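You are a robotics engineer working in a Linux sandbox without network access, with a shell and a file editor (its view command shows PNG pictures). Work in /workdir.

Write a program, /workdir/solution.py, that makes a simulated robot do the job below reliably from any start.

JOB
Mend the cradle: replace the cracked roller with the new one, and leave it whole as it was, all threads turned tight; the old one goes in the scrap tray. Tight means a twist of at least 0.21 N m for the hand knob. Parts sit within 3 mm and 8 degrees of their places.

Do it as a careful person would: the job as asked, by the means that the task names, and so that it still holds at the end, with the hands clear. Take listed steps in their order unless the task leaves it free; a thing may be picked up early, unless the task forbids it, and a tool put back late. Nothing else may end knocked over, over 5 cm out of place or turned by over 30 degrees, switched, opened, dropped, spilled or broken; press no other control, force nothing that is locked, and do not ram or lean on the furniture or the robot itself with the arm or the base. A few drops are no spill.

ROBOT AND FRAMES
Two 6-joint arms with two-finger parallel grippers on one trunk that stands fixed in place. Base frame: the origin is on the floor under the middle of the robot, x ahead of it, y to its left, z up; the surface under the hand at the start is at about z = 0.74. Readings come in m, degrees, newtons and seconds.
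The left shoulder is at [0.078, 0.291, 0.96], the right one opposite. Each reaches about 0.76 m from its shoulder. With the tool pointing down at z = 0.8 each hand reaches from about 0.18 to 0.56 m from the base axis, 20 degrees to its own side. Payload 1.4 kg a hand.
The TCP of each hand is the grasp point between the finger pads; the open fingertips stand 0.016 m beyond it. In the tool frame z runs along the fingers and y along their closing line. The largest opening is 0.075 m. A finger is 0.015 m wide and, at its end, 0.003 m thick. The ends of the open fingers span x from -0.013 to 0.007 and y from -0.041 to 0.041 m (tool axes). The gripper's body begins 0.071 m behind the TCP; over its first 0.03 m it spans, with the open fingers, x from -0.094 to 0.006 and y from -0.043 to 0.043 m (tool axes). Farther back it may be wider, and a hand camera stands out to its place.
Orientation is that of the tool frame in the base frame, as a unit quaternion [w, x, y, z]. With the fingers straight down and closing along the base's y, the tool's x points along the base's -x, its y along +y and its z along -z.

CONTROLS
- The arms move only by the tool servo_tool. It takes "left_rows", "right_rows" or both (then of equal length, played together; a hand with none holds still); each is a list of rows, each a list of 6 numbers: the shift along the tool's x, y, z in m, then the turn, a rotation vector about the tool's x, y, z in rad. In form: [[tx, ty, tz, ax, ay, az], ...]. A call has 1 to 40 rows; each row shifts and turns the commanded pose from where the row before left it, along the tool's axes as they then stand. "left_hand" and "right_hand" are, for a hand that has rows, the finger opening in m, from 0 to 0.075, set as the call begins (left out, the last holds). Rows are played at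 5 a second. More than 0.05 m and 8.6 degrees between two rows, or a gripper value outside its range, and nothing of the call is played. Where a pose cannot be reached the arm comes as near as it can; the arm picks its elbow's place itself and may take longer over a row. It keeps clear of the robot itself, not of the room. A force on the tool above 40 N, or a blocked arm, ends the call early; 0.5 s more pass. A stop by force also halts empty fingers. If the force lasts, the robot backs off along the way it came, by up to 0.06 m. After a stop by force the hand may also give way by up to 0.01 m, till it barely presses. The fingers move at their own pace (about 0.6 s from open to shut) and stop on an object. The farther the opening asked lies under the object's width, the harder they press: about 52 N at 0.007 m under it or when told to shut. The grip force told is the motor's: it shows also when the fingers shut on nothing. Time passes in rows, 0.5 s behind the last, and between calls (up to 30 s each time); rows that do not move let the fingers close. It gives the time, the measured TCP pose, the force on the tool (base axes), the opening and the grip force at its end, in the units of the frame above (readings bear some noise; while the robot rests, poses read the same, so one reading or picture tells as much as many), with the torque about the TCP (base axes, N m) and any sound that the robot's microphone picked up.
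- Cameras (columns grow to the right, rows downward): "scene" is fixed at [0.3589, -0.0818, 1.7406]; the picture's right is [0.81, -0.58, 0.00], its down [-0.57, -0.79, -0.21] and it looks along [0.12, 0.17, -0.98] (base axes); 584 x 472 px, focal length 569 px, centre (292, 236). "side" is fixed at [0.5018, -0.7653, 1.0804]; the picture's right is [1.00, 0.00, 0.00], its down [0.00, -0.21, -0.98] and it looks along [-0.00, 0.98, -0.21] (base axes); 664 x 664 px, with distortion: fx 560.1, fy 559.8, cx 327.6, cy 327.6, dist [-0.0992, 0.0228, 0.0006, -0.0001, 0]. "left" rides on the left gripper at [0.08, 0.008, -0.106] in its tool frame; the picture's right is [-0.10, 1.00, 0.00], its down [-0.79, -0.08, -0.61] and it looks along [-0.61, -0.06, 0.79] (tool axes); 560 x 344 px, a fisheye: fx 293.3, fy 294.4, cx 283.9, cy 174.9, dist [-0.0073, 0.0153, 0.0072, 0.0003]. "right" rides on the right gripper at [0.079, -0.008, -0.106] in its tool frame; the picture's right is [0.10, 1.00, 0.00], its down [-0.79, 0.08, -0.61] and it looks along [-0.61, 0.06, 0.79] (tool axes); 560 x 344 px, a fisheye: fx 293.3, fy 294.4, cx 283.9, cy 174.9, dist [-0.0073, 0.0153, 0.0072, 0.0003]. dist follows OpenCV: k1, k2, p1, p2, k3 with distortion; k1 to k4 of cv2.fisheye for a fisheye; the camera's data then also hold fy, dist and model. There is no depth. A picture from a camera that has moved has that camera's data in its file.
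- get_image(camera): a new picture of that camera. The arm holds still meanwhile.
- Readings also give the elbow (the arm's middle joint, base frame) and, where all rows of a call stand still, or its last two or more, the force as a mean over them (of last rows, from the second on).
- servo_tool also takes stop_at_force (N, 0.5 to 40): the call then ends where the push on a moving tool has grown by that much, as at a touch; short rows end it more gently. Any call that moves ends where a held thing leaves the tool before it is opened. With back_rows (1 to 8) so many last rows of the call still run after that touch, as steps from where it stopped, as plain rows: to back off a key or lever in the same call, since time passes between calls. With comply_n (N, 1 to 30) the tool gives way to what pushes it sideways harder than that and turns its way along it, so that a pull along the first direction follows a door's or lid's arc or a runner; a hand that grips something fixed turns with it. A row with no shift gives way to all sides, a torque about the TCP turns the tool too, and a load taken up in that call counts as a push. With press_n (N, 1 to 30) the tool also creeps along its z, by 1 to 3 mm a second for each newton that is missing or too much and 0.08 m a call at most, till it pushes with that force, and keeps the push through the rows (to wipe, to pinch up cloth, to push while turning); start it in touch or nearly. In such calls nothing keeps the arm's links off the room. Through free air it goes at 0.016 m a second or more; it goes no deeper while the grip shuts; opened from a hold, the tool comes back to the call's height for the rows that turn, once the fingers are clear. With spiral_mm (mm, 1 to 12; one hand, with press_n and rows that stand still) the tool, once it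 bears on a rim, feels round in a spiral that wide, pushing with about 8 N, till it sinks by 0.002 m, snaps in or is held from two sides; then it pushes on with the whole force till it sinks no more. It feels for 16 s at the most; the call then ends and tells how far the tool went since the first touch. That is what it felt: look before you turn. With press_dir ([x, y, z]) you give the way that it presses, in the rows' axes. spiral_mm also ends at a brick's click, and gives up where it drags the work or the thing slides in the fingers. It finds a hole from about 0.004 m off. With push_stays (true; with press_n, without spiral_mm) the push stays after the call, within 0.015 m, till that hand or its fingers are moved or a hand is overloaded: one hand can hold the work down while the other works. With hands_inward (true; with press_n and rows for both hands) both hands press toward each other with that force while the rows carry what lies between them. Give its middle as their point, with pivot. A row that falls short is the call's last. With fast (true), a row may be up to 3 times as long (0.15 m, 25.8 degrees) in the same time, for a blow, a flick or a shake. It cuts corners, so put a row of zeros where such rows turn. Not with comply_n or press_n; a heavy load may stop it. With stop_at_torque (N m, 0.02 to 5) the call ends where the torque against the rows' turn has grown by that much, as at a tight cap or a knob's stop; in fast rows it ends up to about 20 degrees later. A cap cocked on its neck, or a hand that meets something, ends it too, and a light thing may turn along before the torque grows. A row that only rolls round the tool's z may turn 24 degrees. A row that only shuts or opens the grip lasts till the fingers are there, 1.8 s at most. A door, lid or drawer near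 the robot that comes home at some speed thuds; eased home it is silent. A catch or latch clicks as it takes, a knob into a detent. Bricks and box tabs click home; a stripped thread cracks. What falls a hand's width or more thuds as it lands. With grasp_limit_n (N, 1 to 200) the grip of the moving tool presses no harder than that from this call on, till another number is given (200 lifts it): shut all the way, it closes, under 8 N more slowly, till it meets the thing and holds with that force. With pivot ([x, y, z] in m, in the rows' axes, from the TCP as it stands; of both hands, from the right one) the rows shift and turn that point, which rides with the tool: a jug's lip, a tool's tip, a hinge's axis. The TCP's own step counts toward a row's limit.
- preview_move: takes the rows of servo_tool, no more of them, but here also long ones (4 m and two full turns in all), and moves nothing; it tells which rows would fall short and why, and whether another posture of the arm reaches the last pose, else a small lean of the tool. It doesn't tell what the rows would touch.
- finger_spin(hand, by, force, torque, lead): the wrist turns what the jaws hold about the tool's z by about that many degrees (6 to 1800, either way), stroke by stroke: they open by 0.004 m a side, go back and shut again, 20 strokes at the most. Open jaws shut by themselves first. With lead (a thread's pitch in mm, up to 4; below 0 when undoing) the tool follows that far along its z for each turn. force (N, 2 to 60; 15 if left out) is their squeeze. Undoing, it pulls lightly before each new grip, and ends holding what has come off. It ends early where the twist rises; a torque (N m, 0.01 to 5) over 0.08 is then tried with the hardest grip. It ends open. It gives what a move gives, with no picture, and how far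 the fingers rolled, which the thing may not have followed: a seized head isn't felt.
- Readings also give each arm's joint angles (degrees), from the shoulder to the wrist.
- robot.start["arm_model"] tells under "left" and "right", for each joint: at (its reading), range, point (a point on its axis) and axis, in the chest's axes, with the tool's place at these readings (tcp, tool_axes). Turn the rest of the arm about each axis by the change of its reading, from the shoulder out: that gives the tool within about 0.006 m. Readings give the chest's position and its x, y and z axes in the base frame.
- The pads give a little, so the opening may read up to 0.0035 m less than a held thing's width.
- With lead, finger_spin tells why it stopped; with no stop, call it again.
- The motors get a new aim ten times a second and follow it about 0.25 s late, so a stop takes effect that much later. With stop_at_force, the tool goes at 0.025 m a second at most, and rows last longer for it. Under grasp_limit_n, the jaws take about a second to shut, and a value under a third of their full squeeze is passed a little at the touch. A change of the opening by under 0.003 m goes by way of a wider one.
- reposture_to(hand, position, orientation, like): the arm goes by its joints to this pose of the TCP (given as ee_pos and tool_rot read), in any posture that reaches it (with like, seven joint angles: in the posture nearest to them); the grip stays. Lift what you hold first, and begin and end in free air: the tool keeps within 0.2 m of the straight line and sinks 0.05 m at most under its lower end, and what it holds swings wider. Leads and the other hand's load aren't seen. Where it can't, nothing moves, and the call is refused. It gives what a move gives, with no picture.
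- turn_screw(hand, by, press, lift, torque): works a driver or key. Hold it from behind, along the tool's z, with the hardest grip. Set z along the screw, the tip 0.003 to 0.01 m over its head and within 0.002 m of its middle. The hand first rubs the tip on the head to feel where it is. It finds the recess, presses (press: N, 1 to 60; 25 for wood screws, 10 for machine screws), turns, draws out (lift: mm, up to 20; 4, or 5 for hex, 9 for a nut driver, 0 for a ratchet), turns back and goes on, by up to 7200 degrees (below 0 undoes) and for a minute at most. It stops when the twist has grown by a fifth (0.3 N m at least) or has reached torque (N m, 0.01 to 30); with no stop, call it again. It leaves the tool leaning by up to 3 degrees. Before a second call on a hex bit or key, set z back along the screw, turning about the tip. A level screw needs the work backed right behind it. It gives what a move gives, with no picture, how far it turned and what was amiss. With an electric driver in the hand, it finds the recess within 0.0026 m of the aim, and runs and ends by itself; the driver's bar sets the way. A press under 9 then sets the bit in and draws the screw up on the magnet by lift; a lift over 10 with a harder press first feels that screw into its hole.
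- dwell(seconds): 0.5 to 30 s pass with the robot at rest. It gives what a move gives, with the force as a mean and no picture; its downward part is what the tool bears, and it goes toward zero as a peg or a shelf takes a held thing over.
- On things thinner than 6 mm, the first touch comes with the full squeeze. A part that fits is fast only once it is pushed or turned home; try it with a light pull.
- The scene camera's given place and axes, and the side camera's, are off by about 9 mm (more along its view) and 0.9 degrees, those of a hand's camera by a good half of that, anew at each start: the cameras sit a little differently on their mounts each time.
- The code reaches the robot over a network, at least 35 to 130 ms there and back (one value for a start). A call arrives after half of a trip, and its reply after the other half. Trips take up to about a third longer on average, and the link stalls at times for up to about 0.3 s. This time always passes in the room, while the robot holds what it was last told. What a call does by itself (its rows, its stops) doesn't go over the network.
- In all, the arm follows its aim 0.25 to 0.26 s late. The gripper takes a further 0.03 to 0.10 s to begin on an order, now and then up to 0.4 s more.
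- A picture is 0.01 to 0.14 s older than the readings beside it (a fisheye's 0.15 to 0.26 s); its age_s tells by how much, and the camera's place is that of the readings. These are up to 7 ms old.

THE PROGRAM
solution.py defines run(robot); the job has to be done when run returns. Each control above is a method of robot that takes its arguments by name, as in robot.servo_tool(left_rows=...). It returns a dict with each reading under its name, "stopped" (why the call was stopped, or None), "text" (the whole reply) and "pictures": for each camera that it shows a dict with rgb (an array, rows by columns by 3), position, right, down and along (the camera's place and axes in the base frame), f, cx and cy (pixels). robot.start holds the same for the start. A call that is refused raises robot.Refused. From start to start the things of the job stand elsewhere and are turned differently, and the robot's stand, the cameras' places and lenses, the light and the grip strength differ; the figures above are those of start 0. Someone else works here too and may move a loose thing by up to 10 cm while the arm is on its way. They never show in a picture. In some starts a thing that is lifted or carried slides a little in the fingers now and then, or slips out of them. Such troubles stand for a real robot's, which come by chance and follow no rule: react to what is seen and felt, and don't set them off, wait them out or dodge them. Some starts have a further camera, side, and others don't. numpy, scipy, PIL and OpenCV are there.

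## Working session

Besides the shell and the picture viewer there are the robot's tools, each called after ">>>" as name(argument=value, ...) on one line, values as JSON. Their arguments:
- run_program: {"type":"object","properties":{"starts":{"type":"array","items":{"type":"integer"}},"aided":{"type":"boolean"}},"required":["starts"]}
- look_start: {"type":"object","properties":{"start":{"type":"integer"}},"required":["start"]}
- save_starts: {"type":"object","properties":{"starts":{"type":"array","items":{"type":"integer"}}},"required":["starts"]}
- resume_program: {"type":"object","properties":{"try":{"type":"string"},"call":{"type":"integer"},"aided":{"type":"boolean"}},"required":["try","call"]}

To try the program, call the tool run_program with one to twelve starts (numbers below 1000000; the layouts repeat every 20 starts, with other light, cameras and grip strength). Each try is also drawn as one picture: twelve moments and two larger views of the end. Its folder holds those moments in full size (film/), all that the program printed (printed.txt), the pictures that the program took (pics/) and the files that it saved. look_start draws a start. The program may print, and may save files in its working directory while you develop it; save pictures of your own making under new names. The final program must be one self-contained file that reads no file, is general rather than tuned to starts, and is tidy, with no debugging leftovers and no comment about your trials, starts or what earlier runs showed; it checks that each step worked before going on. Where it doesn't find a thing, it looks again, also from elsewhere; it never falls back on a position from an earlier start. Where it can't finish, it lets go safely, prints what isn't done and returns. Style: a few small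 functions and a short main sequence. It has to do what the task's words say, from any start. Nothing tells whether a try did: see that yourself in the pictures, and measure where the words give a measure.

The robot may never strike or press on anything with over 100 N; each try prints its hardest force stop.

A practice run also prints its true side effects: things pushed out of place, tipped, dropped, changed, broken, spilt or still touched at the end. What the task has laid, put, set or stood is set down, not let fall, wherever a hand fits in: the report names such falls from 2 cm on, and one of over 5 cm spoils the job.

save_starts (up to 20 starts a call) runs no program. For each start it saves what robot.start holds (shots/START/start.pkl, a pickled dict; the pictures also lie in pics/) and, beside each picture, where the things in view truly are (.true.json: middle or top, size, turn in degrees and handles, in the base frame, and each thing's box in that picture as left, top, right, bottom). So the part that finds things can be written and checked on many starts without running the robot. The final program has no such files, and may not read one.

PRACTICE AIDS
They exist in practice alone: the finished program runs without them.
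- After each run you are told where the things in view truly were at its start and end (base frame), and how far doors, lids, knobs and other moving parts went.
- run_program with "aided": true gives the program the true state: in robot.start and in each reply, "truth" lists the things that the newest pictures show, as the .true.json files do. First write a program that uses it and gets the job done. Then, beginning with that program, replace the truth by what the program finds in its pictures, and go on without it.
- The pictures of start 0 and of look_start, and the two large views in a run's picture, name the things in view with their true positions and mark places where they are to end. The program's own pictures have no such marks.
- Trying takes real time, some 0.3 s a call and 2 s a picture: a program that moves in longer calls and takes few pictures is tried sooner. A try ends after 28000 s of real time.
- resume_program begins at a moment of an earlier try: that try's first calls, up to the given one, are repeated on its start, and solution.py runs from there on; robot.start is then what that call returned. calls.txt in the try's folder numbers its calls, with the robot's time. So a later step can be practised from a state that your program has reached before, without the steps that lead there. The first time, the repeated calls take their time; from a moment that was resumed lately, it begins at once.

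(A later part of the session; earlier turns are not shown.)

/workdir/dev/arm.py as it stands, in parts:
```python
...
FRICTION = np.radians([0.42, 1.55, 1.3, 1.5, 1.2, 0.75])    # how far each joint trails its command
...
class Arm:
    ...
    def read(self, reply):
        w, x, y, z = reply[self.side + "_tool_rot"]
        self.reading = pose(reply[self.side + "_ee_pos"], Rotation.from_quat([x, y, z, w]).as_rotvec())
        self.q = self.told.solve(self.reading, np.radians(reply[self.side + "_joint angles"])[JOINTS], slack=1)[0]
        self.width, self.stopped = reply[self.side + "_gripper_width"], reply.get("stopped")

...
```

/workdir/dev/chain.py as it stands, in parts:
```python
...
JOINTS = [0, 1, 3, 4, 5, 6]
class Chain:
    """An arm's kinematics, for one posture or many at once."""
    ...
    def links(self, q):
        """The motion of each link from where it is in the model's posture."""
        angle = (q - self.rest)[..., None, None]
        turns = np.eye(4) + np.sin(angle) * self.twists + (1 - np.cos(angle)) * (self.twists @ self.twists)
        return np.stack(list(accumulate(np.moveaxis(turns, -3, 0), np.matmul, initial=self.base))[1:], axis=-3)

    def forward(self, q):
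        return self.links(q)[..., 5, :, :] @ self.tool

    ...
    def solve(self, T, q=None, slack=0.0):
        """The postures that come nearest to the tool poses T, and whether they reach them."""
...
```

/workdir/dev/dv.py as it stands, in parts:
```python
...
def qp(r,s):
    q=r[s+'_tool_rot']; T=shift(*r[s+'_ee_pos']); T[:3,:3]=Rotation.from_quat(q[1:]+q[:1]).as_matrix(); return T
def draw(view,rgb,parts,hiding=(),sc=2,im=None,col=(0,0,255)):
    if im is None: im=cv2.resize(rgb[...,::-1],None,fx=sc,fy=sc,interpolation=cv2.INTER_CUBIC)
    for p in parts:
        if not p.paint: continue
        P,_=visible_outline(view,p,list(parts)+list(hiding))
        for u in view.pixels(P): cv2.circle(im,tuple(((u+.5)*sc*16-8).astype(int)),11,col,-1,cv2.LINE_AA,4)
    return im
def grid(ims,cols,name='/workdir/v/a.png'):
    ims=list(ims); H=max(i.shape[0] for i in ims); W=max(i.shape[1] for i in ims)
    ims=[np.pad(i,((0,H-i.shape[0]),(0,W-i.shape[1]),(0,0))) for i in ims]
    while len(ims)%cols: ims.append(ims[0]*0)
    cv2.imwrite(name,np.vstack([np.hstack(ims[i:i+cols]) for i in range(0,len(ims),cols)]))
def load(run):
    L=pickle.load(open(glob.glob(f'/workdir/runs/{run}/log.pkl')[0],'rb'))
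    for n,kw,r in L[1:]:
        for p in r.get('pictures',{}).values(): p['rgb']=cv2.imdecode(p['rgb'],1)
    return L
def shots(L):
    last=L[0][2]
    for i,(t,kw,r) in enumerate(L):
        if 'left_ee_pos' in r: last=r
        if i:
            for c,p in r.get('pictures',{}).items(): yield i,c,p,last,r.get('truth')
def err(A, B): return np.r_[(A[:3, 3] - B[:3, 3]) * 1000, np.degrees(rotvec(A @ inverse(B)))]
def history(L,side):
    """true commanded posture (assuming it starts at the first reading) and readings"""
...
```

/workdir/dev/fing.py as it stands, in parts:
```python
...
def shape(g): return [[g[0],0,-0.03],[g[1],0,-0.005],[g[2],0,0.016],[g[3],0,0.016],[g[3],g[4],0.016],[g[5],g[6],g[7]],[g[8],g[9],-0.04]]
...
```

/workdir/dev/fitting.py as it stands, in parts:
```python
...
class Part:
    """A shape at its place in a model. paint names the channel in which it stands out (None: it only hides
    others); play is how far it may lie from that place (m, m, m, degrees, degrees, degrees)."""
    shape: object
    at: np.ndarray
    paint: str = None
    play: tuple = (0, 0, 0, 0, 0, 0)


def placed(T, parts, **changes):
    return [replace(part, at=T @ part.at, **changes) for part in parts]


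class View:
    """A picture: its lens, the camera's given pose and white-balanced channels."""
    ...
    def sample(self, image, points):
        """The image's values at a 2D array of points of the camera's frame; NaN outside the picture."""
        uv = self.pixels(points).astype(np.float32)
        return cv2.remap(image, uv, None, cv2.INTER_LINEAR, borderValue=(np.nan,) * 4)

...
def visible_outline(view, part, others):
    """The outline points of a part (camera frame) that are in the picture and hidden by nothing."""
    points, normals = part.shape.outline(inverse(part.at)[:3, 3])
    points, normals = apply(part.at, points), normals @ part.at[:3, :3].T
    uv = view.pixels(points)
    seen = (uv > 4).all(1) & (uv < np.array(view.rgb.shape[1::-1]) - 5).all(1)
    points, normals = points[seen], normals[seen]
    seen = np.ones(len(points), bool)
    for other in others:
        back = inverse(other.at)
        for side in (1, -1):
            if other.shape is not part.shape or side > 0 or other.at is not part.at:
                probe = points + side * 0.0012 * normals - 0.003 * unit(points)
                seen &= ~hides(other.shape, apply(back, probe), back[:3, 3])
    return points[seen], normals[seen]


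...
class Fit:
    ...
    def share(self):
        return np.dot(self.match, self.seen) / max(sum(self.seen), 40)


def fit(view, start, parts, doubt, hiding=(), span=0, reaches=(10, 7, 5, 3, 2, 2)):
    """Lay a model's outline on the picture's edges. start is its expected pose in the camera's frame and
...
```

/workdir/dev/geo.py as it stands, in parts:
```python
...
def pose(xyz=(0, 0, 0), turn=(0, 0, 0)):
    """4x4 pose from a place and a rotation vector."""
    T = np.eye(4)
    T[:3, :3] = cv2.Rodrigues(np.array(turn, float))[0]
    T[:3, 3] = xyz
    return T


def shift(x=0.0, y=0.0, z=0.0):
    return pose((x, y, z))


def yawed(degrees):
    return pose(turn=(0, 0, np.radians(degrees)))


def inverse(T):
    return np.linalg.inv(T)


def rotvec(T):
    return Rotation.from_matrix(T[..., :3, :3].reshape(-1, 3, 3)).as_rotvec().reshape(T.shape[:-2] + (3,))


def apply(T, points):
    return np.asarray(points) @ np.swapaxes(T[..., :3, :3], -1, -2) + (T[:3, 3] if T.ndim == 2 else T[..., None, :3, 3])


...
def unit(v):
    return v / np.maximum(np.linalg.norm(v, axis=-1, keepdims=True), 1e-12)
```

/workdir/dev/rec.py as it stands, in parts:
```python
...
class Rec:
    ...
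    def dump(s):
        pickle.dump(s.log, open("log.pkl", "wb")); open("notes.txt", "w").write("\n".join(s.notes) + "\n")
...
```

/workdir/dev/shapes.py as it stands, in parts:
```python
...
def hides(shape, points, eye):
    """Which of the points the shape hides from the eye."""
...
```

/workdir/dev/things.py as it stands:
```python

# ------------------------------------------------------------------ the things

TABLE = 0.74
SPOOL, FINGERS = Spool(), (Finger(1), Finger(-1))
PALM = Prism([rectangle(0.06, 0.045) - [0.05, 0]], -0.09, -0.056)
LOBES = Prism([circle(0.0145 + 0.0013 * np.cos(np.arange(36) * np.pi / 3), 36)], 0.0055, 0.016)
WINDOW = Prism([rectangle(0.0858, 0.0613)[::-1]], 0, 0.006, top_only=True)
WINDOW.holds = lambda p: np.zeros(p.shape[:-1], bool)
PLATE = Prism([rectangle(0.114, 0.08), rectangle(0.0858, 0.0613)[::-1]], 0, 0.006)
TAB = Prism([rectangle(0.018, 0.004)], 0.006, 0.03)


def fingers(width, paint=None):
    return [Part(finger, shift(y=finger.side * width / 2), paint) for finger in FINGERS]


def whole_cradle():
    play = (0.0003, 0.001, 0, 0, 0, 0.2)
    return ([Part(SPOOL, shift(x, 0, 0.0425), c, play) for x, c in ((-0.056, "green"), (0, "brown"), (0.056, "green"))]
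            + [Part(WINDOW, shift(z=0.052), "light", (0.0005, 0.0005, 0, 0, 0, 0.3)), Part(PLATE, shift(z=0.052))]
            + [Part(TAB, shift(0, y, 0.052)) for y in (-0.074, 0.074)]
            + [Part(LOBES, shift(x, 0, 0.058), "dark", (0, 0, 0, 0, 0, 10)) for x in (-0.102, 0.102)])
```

View /workdir/v/a.png

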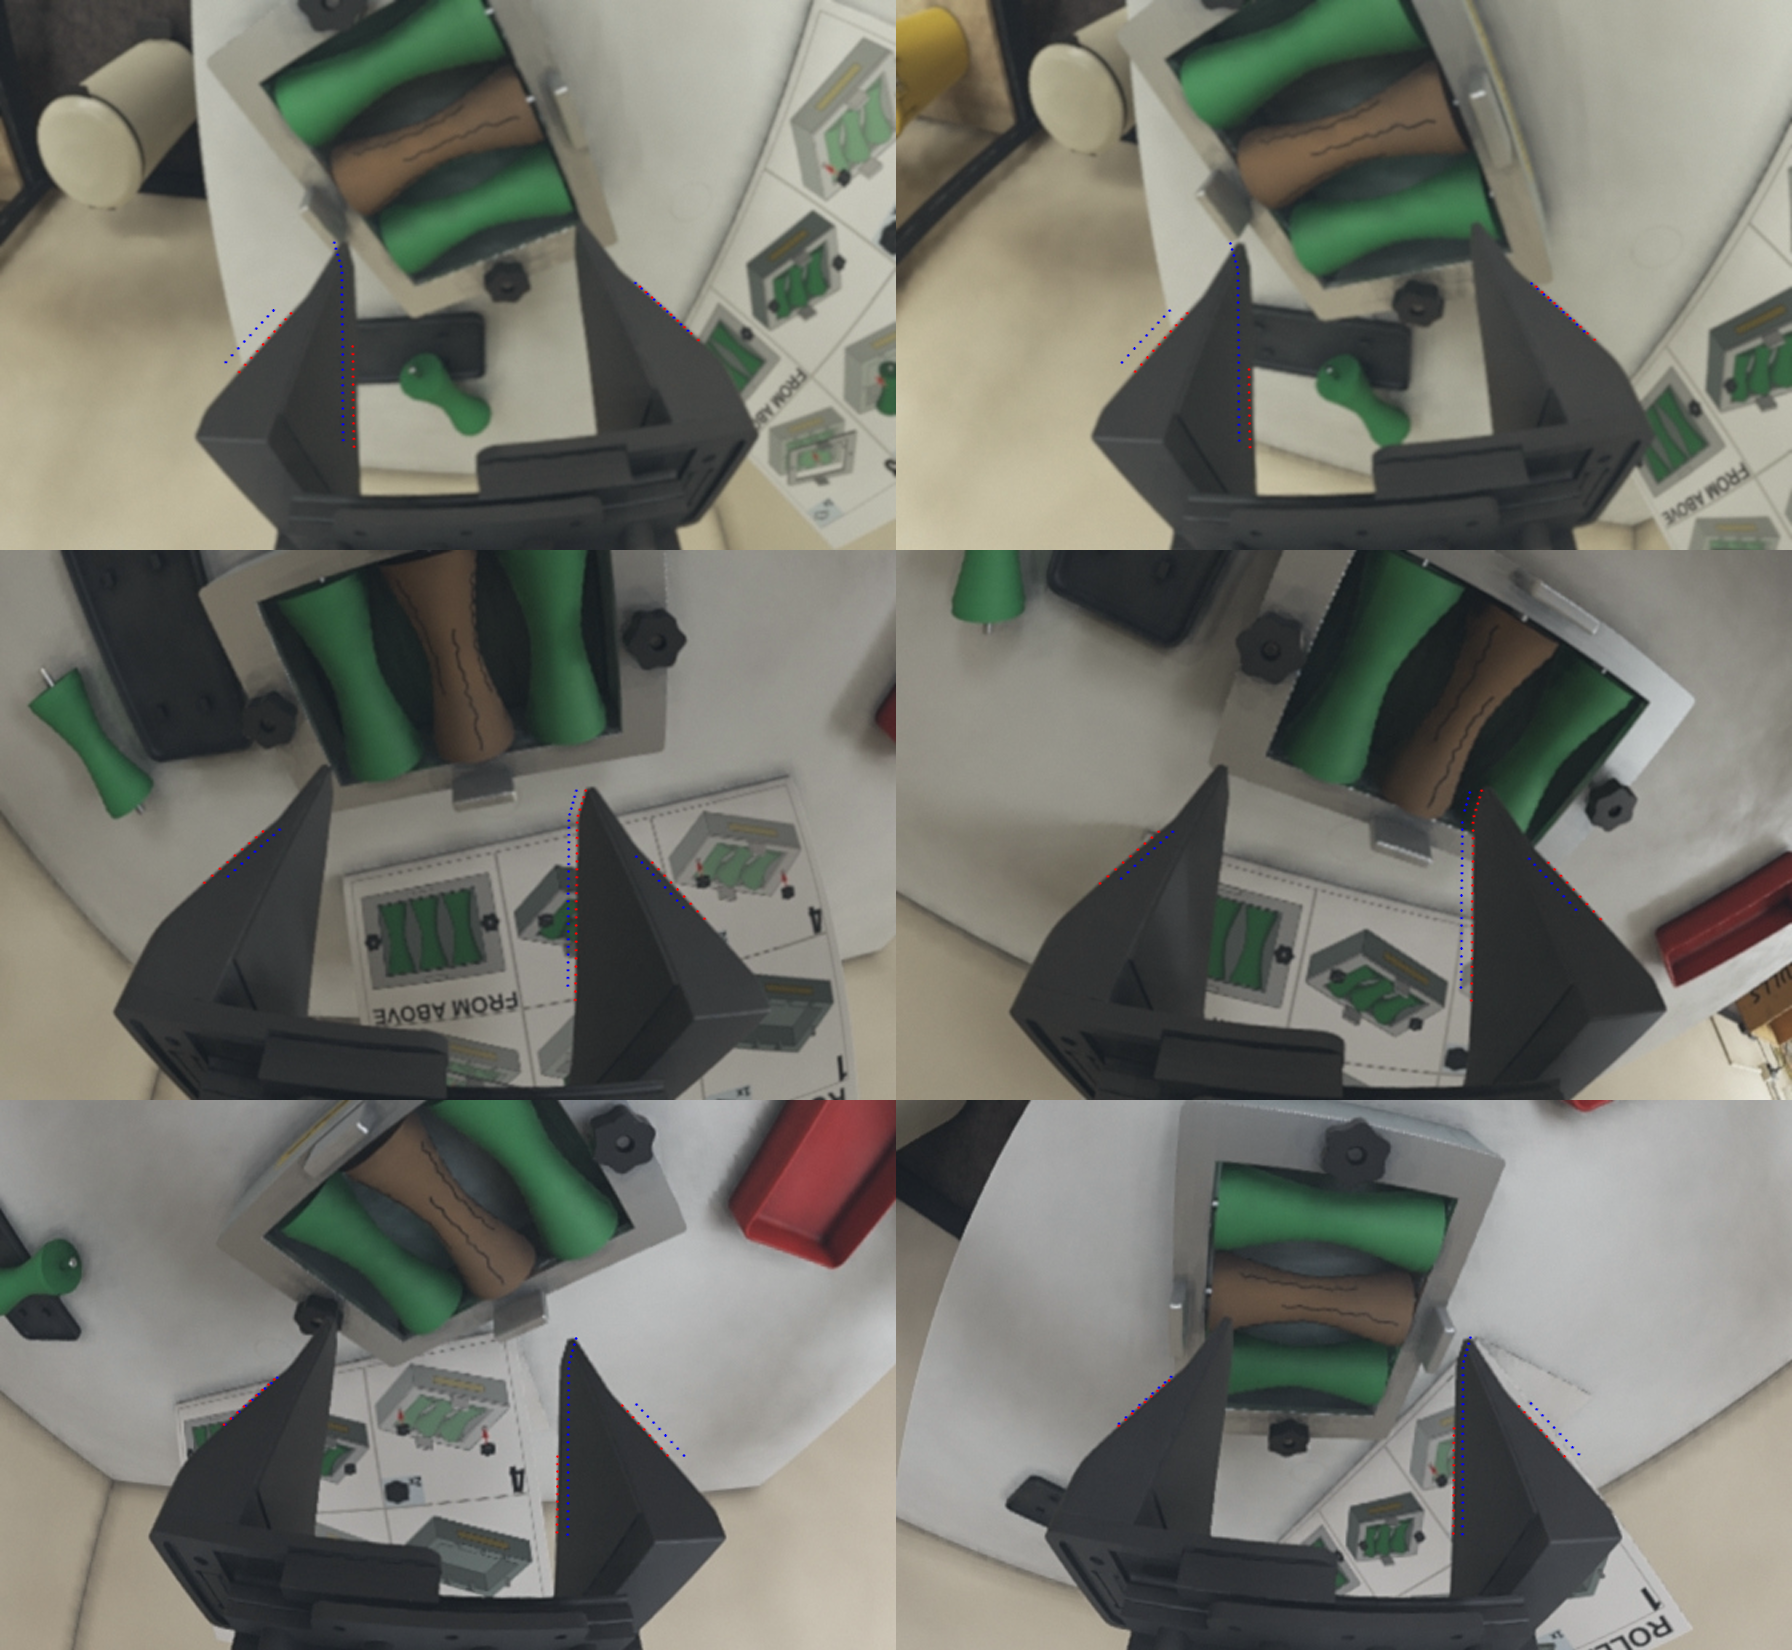

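```bash
cd /workdir/dev; python - <<'E'
s=open('fitting.py').read()
s=s.replace('''    others); play is how far it may lie from that place (m, m, m, degrees, degrees, degrees)."""''','''    others); play is how far it may lie from that place (m, m, m, degrees, degrees, degrees). A part that is
    not solid hides nothing."""''')
s=s.replace('''    play: tuple = (0, 0, 0, 0, 0, 0)
''','''    play: tuple = (0, 0, 0, 0, 0, 0)
    solid: bool = True
''')
s=s.replace('''        for side in (1, -1):
            if other.shape is not part.shape or side > 0 or other.at is not part.at:
                probe = points + side * 0.0012 * normals - 0.003 * unit(points)
                seen &= ~hides(other.shape, apply(back, probe), back[:3, 3])''','''        for side in () if not other.solid else (1,) if other is part else (1, -1):
            probe = points + side * 0.0012 * normals - 0.003 * unit(points)
            seen &= ~hides(other.shape, apply(back, probe), back[:3, 3])''')
open('fitting.py','w').write(s)
s=open('things.py').read()
s=s.replace("WINDOW.holds = lambda p: np.zeros(p.shape[:-1], bool)\n","").replace('0, 0, 0, 0.3))','0, 0, 0, 0.3), False)')
s=s.replace("paint) for finger","paint, solid=not paint) for finger")
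open('things.py','w').write(s)
E
cat > t7.py <<'E'
exec(open('/workdir/dev/dv.py').read())
OUT={};ims=[]
for run in sorted(glob.glob('../runs/007*')):
    run=run.split('/')[-1]; L=load(run); S=list(shots(L)); cr=[t for t in L[0][2]['truth'] if t['name']=='roller cradle'][0]
    W=shift(*cr['centre'][:2],.74)@yawed(cr['yaw'])
    for side in('left','right'):
        X=[s for s in S if s[1]==side]
        if not X: continue
        V=[View(s[2]) for s in X]; ch=Chain(L[0][2],side); M=[]
        for sel in (X[:4],X[4:],X):
            s=sel[0]; rgb=np.max([x[2]['rgb'] for x in sel],0); v=View({**s[2],'rgb':rgb}); F=fingers(s[3][side+'_gripper_width'],'dark')
            M.append(fit(v,inverse(v.pose)@qp(s[3],side),F,(.005,.005,.005,.35,.35,.35),span=18))
        m=M[-1].pose; rec=[]; ims.append(draw(v,rgb,placed(m,F),sc=1)[110:310,80:490])
        for v,s in zip(V,X):
            R=qp(s[3],side); hid=placed(m,fingers(s[3][side+'_gripper_width'])+[Part(PALM,np.eye(4))])
            g=fit(v,m@inverse(R)@W,whole_cradle(),(.02,.02,.02,5,5,5),hid,span=45)
            q=ch.solve(R,np.radians(s[3][side+'_joint angles'])[JOINTS],slack=1)[0]
            rec.append((q,W@inverse(g.pose)@m,g.share(),sum(g.seen)))
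        print(run,side,'mount',np.array([f.share() for f in M]),err(inverse(M[0].pose),inverse(M[1].pose)),inverse(m)[:3,3]*1000,flush=True)
        OUT[run,side]=(ch,rec)
grid(ims,4)
pickle.dump({k:v[1] for k,v in OUT.items()},open('err.pkl','wb'))
E
time python t7.py
```

```text
007_start0 left mount [1. 1. 1.] [-0.04  0.23  0.03  0.03  0.02  0.08] [  84.1     7.99 -110.66]
007_start0 right mount [1. 1. 1.] [ 0.04  0.06 -0.02  0.04 -0.02 -0.01] [ 74.59 -11.4  -99.98]
007_start1 left mount [1. 1. 1.] [-0.13 -0.14  0.05 -0.06  0.06 -0.03] [  79.72    6.52 -107.58]
007_start1 right mount [1. 1. 1.] [ 0.1  -0.11  0.11 -0.02 -0.06 -0.04] [  80.65   -8.95 -101.22]
007_start10 left mount [1. 1. 1.] [-0.06 -0.06 -0.04 -0.01  0.04 -0.03] [  80.12   11.37 -110.11]
007_start10 right mount [1. 1. 1.] [ 0.05  0.22 -0.03 -0.   -0.02  0.11] [  87.54  -14.23 -112.3 ]
007_start12 left mount [1.   0.99 0.99] [ 0.01 -0.17  0.02 -0.03 -0.01 -0.06] [ 79.77   5.97 -97.52]
007_start12 right mount [1. 1. 1.] [ 0.03  0.34  0.    0.09 -0.02  0.09] [  82.58   -6.62 -110.71]
007_start17 left mount [1. 1. 1.] [-0.01  0.1  -0.01  0.   -0.01  0.05] [  73.86    4.58 -102.87]
007_start17 right mount [1. 1. 1.] [-0.06 -0.17 -0.14 -0.03  0.03 -0.06] [  77.63   -5.48 -103.4 ]
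007_start19 right mount [1. 1. 1.] [-0.13  0.03  0.01  0.    0.07  0.  ] [ 79.23  -7.13 -99.72]
007_start2 left mount [1. 1. 1.] [-0.06  0.09 -0.04  0.02  0.04  0.02] [  77.92    7.69 -107.08]
007_start2 right mount [1. 1. 1.] [ 0.1  -0.09  0.02 -0.04 -0.06 -0.01] [  78.36   -7.93 -109.06]
007_start3 left mount [1. 1. 1.] [ 0.2   0.1   0.28  0.01 -0.14  0.04] [  84.54    5.84 -112.4 ]
007_start3 right mount [0.61 0.67 0.7 ] [-0.1  -0.01 -0.14  0.06  0.08 -0.06] [  76.21   -6.04 -106.05]
007_start4 left mount [1. 1. 1.] [ 0.    0.33  0.04  0.06 -0.02  0.12] [  88.02    7.43 -109.95]
007_start4 right mount [1. 1. 1.] [ 0.01  0.18 -0.12  0.02  0.02  0.06] [  74.65   -5.02 -106.07]
007_start5 left mount [0.98 0.98 0.98] [ 0.06  0.21 -0.05  0.03 -0.03  0.08] [  86.79   13.23 -110.76]
007_start5 right mount [1. 1. 1.] [-0.05  0.04  0.09  0.03  0.05  0.  ] [  77.47   -5.55 -107.57]
007_start7 right mount [1. 1. 1.] [ 0.15 -0.   -0.08  0.02 -0.09 -0.02] [ 73.99  -7.88 -99.12]
007_start9 left mount [1. 1. 1.] [ 0.07  0.17  0.14  0.06 -0.07  0.05] [  72.19    6.96 -102.32]
007_start9 right mount [1. 1. 1.] [-0.04  0.06  0.1  -0.    0.    0.02] [  78.68   -7.34 -104.53]
real	0m30.999s
user	0m50.533s
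sys	0m0.152s
```

View /workdir/v/a.png

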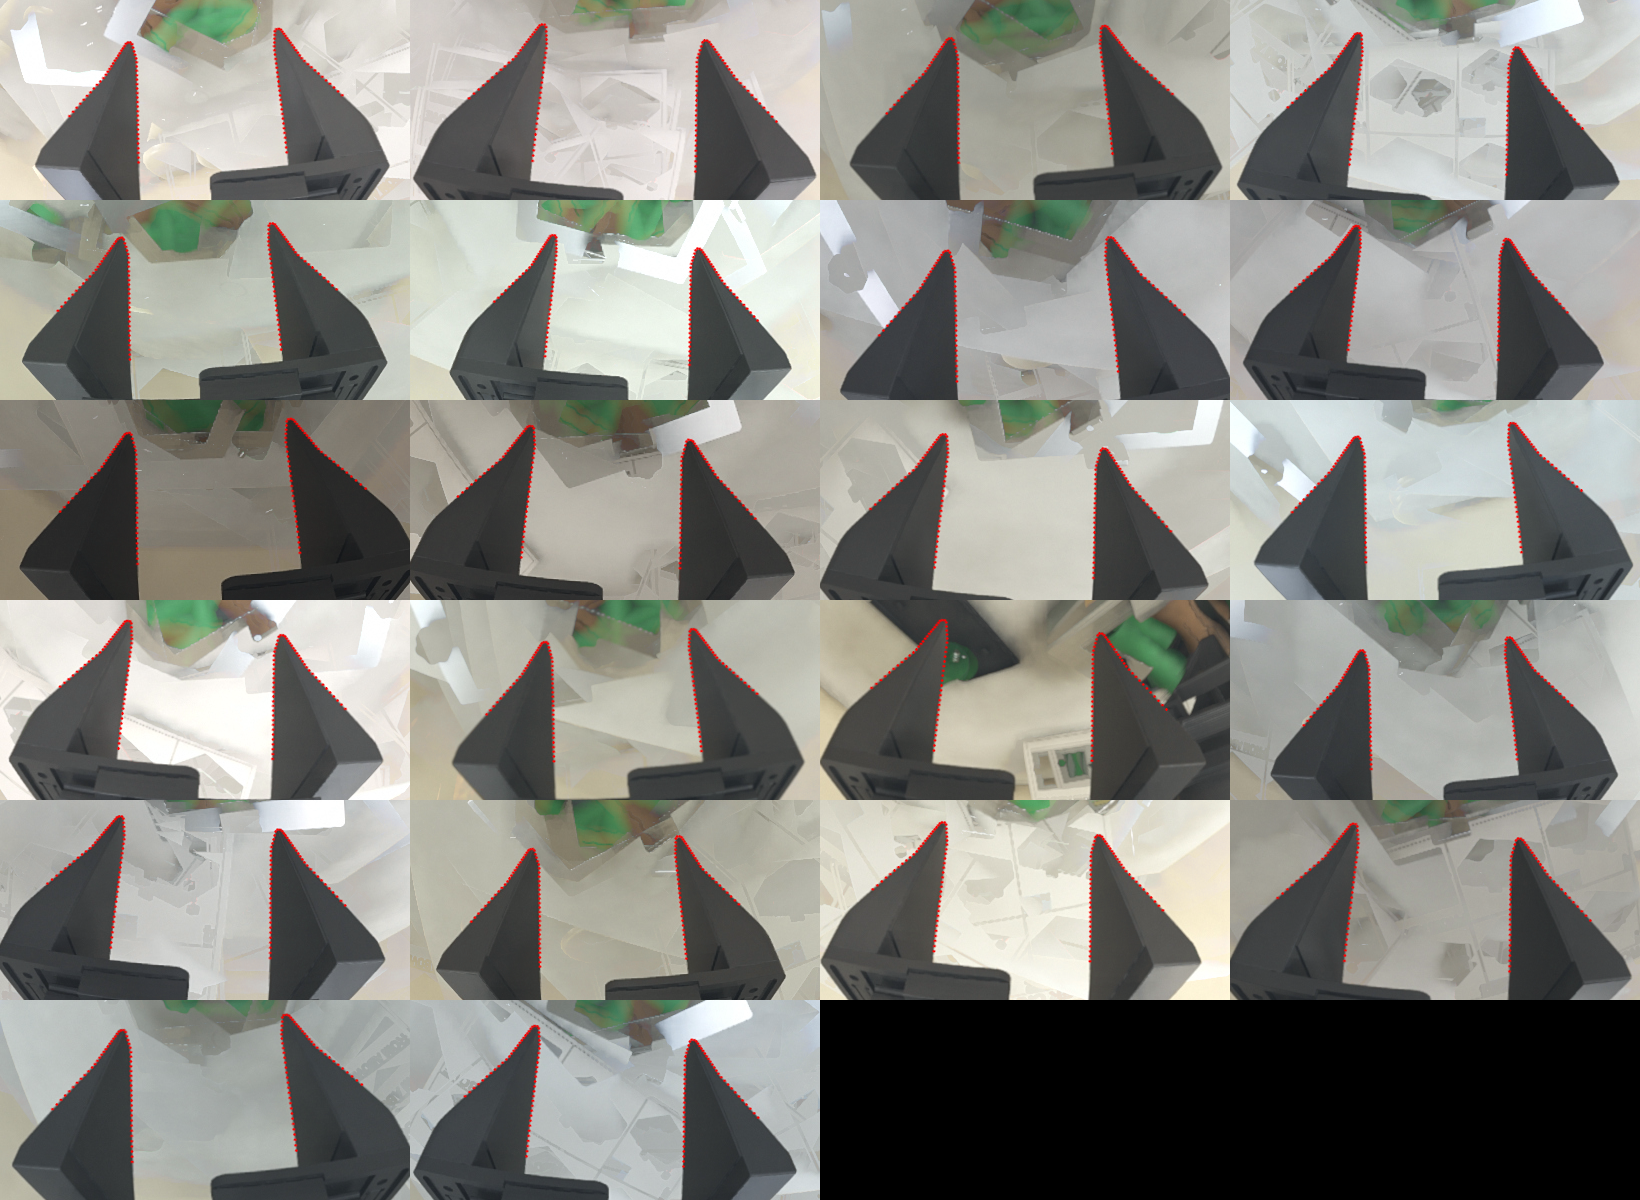

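```bash
cd /workdir/dev; cat > t3.py <<'E'
exec(open('/workdir/dev/dv.py').read())
D=pickle.load(open('err.pkl','rb')); st=pickle.load(open('../shots/0/start.pkl','rb'))
tot={}
for (run,side),rec in D.items():
    if run=='007_start3' and side=='right': continue
    ch=Chain(st,side); rest=ch.rest.copy(); Q=np.array([r[0] for r in rec]); S=np.array([r[1] for r in rec])
    def model(x,Q):
        ch.rest=rest; ch.base=pose(x[6:9],x[9:12]); q=Q+x[:6]
        T=ch.forward(Q); Lk=ch.links(Q)
        ax=np.einsum('njab,jb->nja',Lk[...,:3,:3],ch.axes); pt=np.einsum('njab,jb->nja',Lk[...,:3,:3],ch.points)+Lk[...,:3,3]
        com=apply(T,[[-.04,0,-.1]]); tq=(np.cross(com-pt,[0,0,-1])*ax).sum(-1)
        return ch.forward(q+tq*x[12:18]+x[18:24]*(Q-Q.mean(0)))@pose(x[24:27],x[27:30])
    line=''
    for nm,sig in(('dq',[.05]*6+[.002]*3+[0,0,.01]+[0]*18),('sag',[.05]*6+[.002]*3+[0,0,.01]+[0,.05,.05,.1,.1,.1]+[0]*12),('gain',[.05]*6+[.002]*3+[0,0,.01]+[0]*6+[.01]*6+[0]*6),('tool',[.05]*6+[.002]*3+[0,0,.01]+[0]*12+[.001]*3+[.007]*3)):
        sig=np.array(sig)
        def res(x): T=model(x*sig,Q); return np.c_[(T-S)[:,:3,3]*1000,np.degrees(rotvec(T@inverse(S)))]
        r=optimize.least_squares(lambda x:np.r_[(res(x)/[.7,.7,.7,.25,.25,.25]).ravel(),x],np.zeros(30)); e=res(r.x); tot.setdefault(nm,[]).append(e)
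        if nm=='dq': line=f'{np.degrees((r.x*sig)[:6]).round(1)} rms {e.std(0)}'
        if nm=='sag': line+=f' sag {np.degrees((r.x*sig)[13:18]).round(1)}'
        if nm=='tool': line+=f' tool {((r.x*sig)[24:27]*1000).round(1)}{np.degrees((r.x*sig)[27:]).round(1)}'
    print(run[9:],side[0],line)
for k,v in tot.items(): print(k,np.vstack(v).std(0))
E
time python t3.py
```

```text
0 l [-0.9  1.2 -1.5  3.7  1.5 -5.9] rms [1.69 0.83 1.63 0.22 0.43 0.21] sag [ 2.1  6.6  1.4 -8.6 -0.4] tool [1.1 1.2 0.6][ 0.1 -0.4 -0. ]
0 r [ 0.1  0.7 -0.5  1.7  2.7 -1.8] rms [1.39 2.15 2.56 0.36 0.42 0.22] sag [ 4.4 -2.  -2.1  3.3  0. ] tool [ 2.2 -0.5 -1.3][0.1 0.1 0. ]
1 l [-0.2  1.2 -1.3  3.4  2.5  0.1] rms [1.37 1.29 1.43 0.35 0.32 0.25] sag [ 2.   6.1  6.5 -0.8 -0.2] tool [ 1.1  0.  -1.6][ 0.2  0.1 -0. ]
1 r [ 0.6  0.6 -0.6 -0.8  0.  -0.2] rms [1.1  1.28 0.85 0.29 0.33 0.33] sag [-3.  -2.3 -2.3 11.1 -0.4] tool [-0.5 -0.  -1.6][-0.1 -0.5 -0. ]
10 l [-1.6  1.2 -0.2  4.2  0.7  1.5] rms [1.45 0.53 1.36 0.27 0.19 0.26] sag [ 1.8  0.5  1.5  6.3 -0. ] tool [-0.4 -0.2 -1.2][-0.3 -0.3  0. ]
10 r [-1.3 -0.4  0.4  1.2 -0.9  2. ] rms [0.63 0.97 0.55 0.3  0.44 0.18] sag [-0.7  0.5  7.4  1.1 -0.1] tool [ 0.8  0.1 -1.4][-0.3 -0.5  0. ]
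12 l [-1.5  1.9 -2.   3.8 -0.1 -5.2] rms [1.3  1.43 1.35 0.34 0.39 0.17] sag [ 1.3 -0.2  9.3 -3.8 -0.4] tool [-0.3  0.3 -0.1][0.2 0.1 0.1]
12 r [ 0.2 -0.1  0.1 -0.8 -1.7 -0.3] rms [0.94 1.13 0.78 0.17 0.44 0.29] sag [ 0.  -1.2  0.6  4.7 -0.2] tool [ 0.7 -0.1 -1. ][-0.4 -0.3  0. ]
17 l [-0.5  0.7 -0.4  1.3  0.1  4.9] rms [0.94 1.32 1.2  0.23 0.31 0.2 ] sag [ 3.   3.2  5.1 -3.4 -0.4] tool [-0.6 -0.9 -0. ][-0.2 -0.   0. ]
17 r [-0.3  0.3 -0.2  1.6  0.7 -3.7] rms [0.92 1.09 1.15 0.21 0.28 0.23] sag [-0.  -0.   3.5 -1.1 -0.1] tool [-0.   0.2 -0.6][-0.4 -0.2 -0.1]
19 r [ 1.5 -0.8  0.9 -2.8 -0.5 -2.1] rms [0.65 0.71 0.47 0.26 0.33 0.16] sag [ 0.9 -0.5  5.7 -1.7  0.1] tool [ 0.5 -0.3 -1.2][-0.4 -0.  -0. ]
2 l [ 2.6  0.5 -2.  -3.5 -2.3 -1.3] rms [1.23 1.59 0.3  0.26 0.47 0.14] sag [ 1.6 -1.2  1.8 -1.4 -0.1] tool [ 1.4 -0.2 -0.2][ 0.6 -0.3  0. ]
2 r [-0.9  0.   0.2  2.3  0.6 -0.4] rms [1.07 1.03 1.19 0.33 0.39 0.25] sag [-1.4 -4.1  2.3 -8.8  0.4] tool [0.3 0.9 1.1][-0.5  0.1 -0.1]
3 l [-1.9 -0.1  0.1  3.5  1.3  1. ] rms [1.26 1.65 1.36 0.17 0.5  0.12] sag [-0.2  6.7  6.9 -6.6 -0.1] tool [ 1.5 -0.2  0.3][ 0.  -0.1  0. ]
4 l [ 1.4 -0.5  0.5 -2.6 -0.1  3. ] rms [0.69 1.14 0.63 0.41 0.15 0.31] sag [ 0.6 -0.3  5.5 -2.7 -0.5] tool [ 0.6  0.1 -0.2][ 0.   0.1 -0.1]
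4 r [ 1.5  0.7 -0.9 -1.8  1.3 -0.8] rms [1.2  1.01 1.2  0.39 0.18 0.18] sag [ 2.4 -3.5 -5.4  5.1 -0.2] tool [ 1.3  0.4 -1.6][ 0.2 -0.3 -0.1]
5 l [-1.   0.3 -0.2  2.   0.2  0.6] rms [0.93 1.39 0.69 0.15 0.22 0.15] sag [-0.2  1.3  2.7  5.4 -0. ] tool [ 0.6  0.9 -1.5][-0.1  0.1 -0.1]
5 r [ 0.5 -1.3  3.  -2.4  0.3  0.1] rms [1.27 1.4  1.67 0.2  0.17 0.15] sag [ 5.7  4.6  3.4  8.2 -0.2] tool [ 1.3  0.3 -2.8][ 0.2 -0.1 -0. ]
7 r [ 0.  -1.   0.9 -1.5 -1.5  0.1] rms [0.86 1.14 0.6  0.24 0.18 0.15] sag [ 0.6 -0.6  1.  -1.1  0.3] tool [ 1.5  0.  -0.3][-0.2 -0.1 -0. ]
9 l [ 1.   0.2 -0.2 -1.6 -0.4  4. ] rms [0.57 0.97 0.63 0.2  0.35 0.14] sag [ 2.  -0.4 -0.2 -0.8 -0.2] tool [ 0.6 -0.4 -0.7][ 0.2 -0.2 -0. ]
9 r [-0.5  0.3  0.3  0.7  0.2 -2. ] rms [0.87 1.27 1.12 0.26 0.24 0.27] sag [ 2.7 -2.3 -1.7  4.3 -0.2] tool [ 0.6 -0.4 -1. ][-0.  -0.4  0. ]
dq [1.1  1.25 1.2  0.28 0.34 0.22]
sag [1.03 1.19 1.05 0.27 0.32 0.21]
gain [0.95 1.13 1.12 0.28 0.33 0.2 ]
tool [0.91 1.1  1.17 0.24 0.26 0.21]
real	0m4.478s
user	0m4.629s
sys	0m0.043s
```

```bash
cd /workdir/dev; cat > t9.py <<'E'
exec(open('/workdir/dev/dv.py').read())
D=pickle.load(open('err.pkl','rb')); st=pickle.load(open('../shots/0/start.pkl','rb'))
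P=[]
for (run,side),rec in D.items():
    if run in('007_start3','007_start9'): continue
    L=load(run); H=history(L,side); idx=[s[0] for s in shots(L) if s[1]==side]
    hq=np.array([h[2] for h in H]); b=np.zeros(6); B={}
    for k in range(1,len(H)):
        b=np.clip(b+(hq[k]-hq[k-1]),-.15,.15); B[H[k][0]]=(b/.15,np.clip((H[k][1]-H[k][2])/np.degrees(FRICTION),-1,1))
    cr=[t for t in L[0][2]['truth'] if t['name']=='roller cradle'][0]
    P.append((Chain(st,side),np.array([r[0] for r in rec]),np.array([r[1] for r in rec]),np.array([B[i-1] for i in idx]),np.array([*cr['centre'][:2],.785])))
def jac(ch,q,c):
    T=ch.forward(q); out=[]
    for e in np.eye(6):
        M=ch.forward(q+e*1e-5)@inverse(T); out.append(np.r_[(apply(M,c)-c)*1000,np.degrees(rotvec(M))]/np.degrees(1e-5))
    return np.array(out).T
for feat in(None,0,1):
  A=[];y=[];n=len(P)
  for i,(ch,Q,S,B,c) in enumerate(P):
    rest=ch.rest.copy(); 
    def res(x):
        ch.rest=rest-x[:6]*.05; ch.base=pose(x[6:9]*.002,[0,0,x[9]*.01]); M=S@inverse(ch.forward(Q)); return np.c_[(apply(M,[c])[:,0]-c)*1000,np.degrees(rotvec(M))]
    r=optimize.least_squares(lambda x:np.r_[(res(x)/[.7,.7,.7,.25,.25,.25]).ravel(),x],np.zeros(10)); e=res(r.x)
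    for q,ee,b in zip(Q,e,B):
        Jm=jac(ch,q,c); row=np.zeros((6,6*n+6)); row[:,6*i:6*i+6]=Jm
        if feat is not None: row[:,-6:]=Jm*b[feat]
        A.append(row); y.append(ee)
    ch.rest=rest; ch.base=np.eye(4)
  w=np.tile([1,1,1,3,3,3],len(y)); A=np.vstack(A); y=np.concatenate(y)
  x=np.linalg.solve((A.T*w**2)@A+np.eye(A.shape[1])*.1,(A.T*w**2)@y); print(feat,x[-6:],(y-A@x).reshape(-1,6).std(0))
E
python t9.py
```

```text
None [0. 0. 0. 0. 0. 0.] [1.35 1.36 1.26 0.29 0.33 0.22]
0 [-0.18 -0.08 -0.02 -0.1  -0.13 -0.09] [1.02 0.84 1.11 0.26 0.32 0.14]
1 [-0.23 -0.12 -0.07 -0.15 -0.16 -0.08] [1.   0.88 1.08 0.26 0.3  0.14]
```

```bash
cd /workdir/dev; python - <<'E'
exec(open('/workdir/dev/dv.py').read())
ims=[];S={}
for run in sorted(glob.glob('../runs/007*')):
    L=load(run.split('/')[-1]); s=[s for s in shots(L) if s[1]=='scene'][0]; ims.append(s[2]['rgb'][...,::-1].copy()); cv2.putText(ims[-1],run[17:],(3,14),0,.5,(0,0,255)); S[int(run[17:])]=(s[2],s[4])
pickle.dump(S,open('parked.pkl','wb'))
grid([cv2.resize(i,None,fx=.82,fy=.82,interpolation=cv2.INTER_AREA) for i in ims],4)
E
```

```text
(no output)
```

View /workdir/v/a.png

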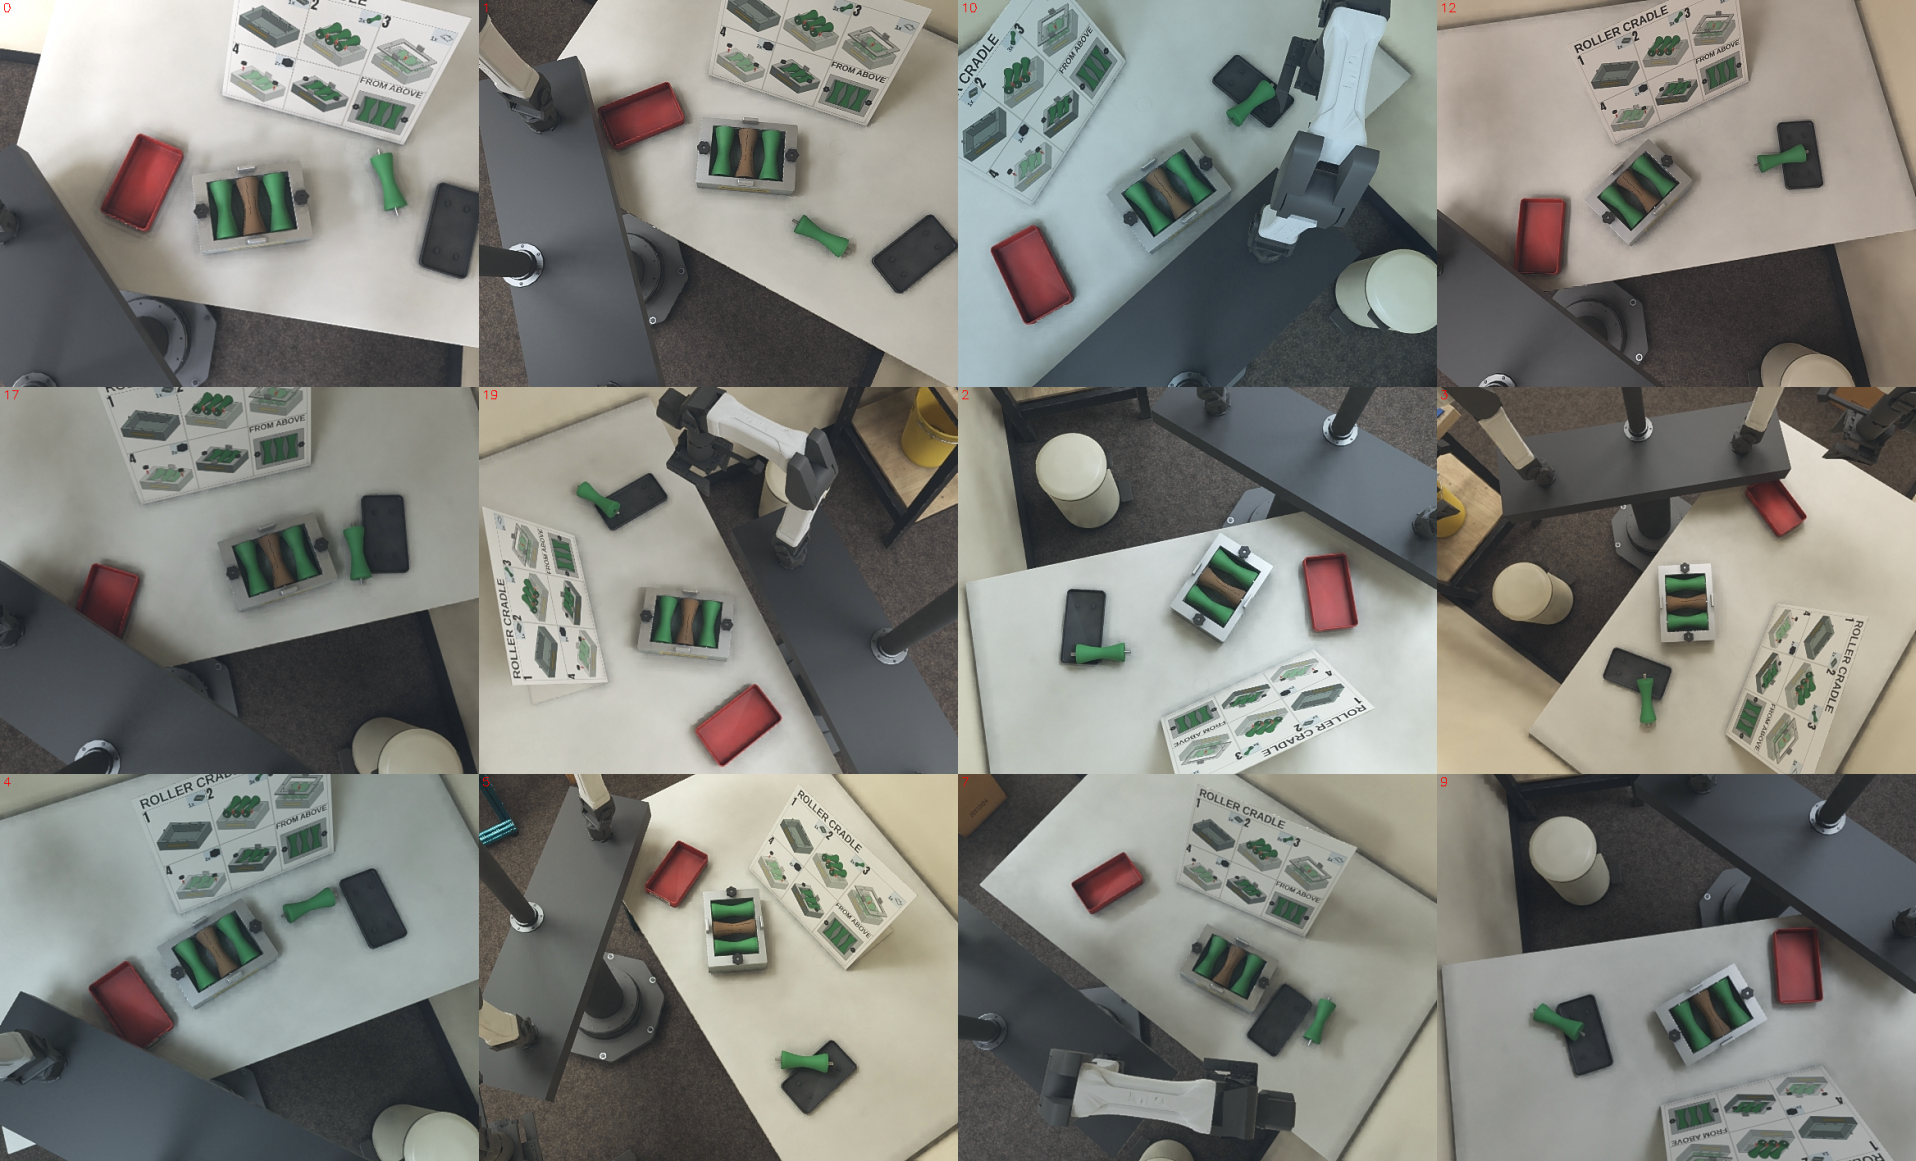

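```bash
cd /workdir/dev; cat > t10.py <<'E'
exec(open('/workdir/dev/dv.py').read())
S=pickle.load(open('parked.pkl','rb'))
for i in range(20):
    if i not in S: S[i]=(pickle.load(open(f'/workdir/shots/{i}/start.pkl','rb'))['pictures']['scene'],None)
CELL=.004
X,Y=np.meshgrid(np.arange(0,1,CELL),np.arange(-.9,.7,CELL),indexing='ij')
ims=[]
for i in range(20):
    v=View(S[i][0]); P=apply(inverse(v.pose),np.dstack([X,Y,X*0+.74]))
    r,g,b=np.moveaxis(v.rgb,-1,0); val=v.rgb.max(2)+.05
    green=(g-np.maximum(r,b))/val>.15; red=(r-g)/val>.42; brown=((r-b)/val>.25)&((r-g)/val>.14)&~red&(g>b)
    lum=np.log(cv2.GaussianBlur(v.rgb.mean(2),(0,0),.7)+.1); edge=np.hypot(*np.gradient(lum))>.016
    o=np.zeros(v.rgb.shape,np.float32)+.9; o[edge]=.6; o[val<.5]=.2; o[green]=(0,1,0); o[red]=(0,0,1); o[brown]=(0,.5,1)
    ims.append((np.nan_to_num(v.sample(o,P))*255).astype(np.uint8)[::-1,::-1].copy())
grid(ims,4)
E
python t10.py
```

```text
(no output)
```

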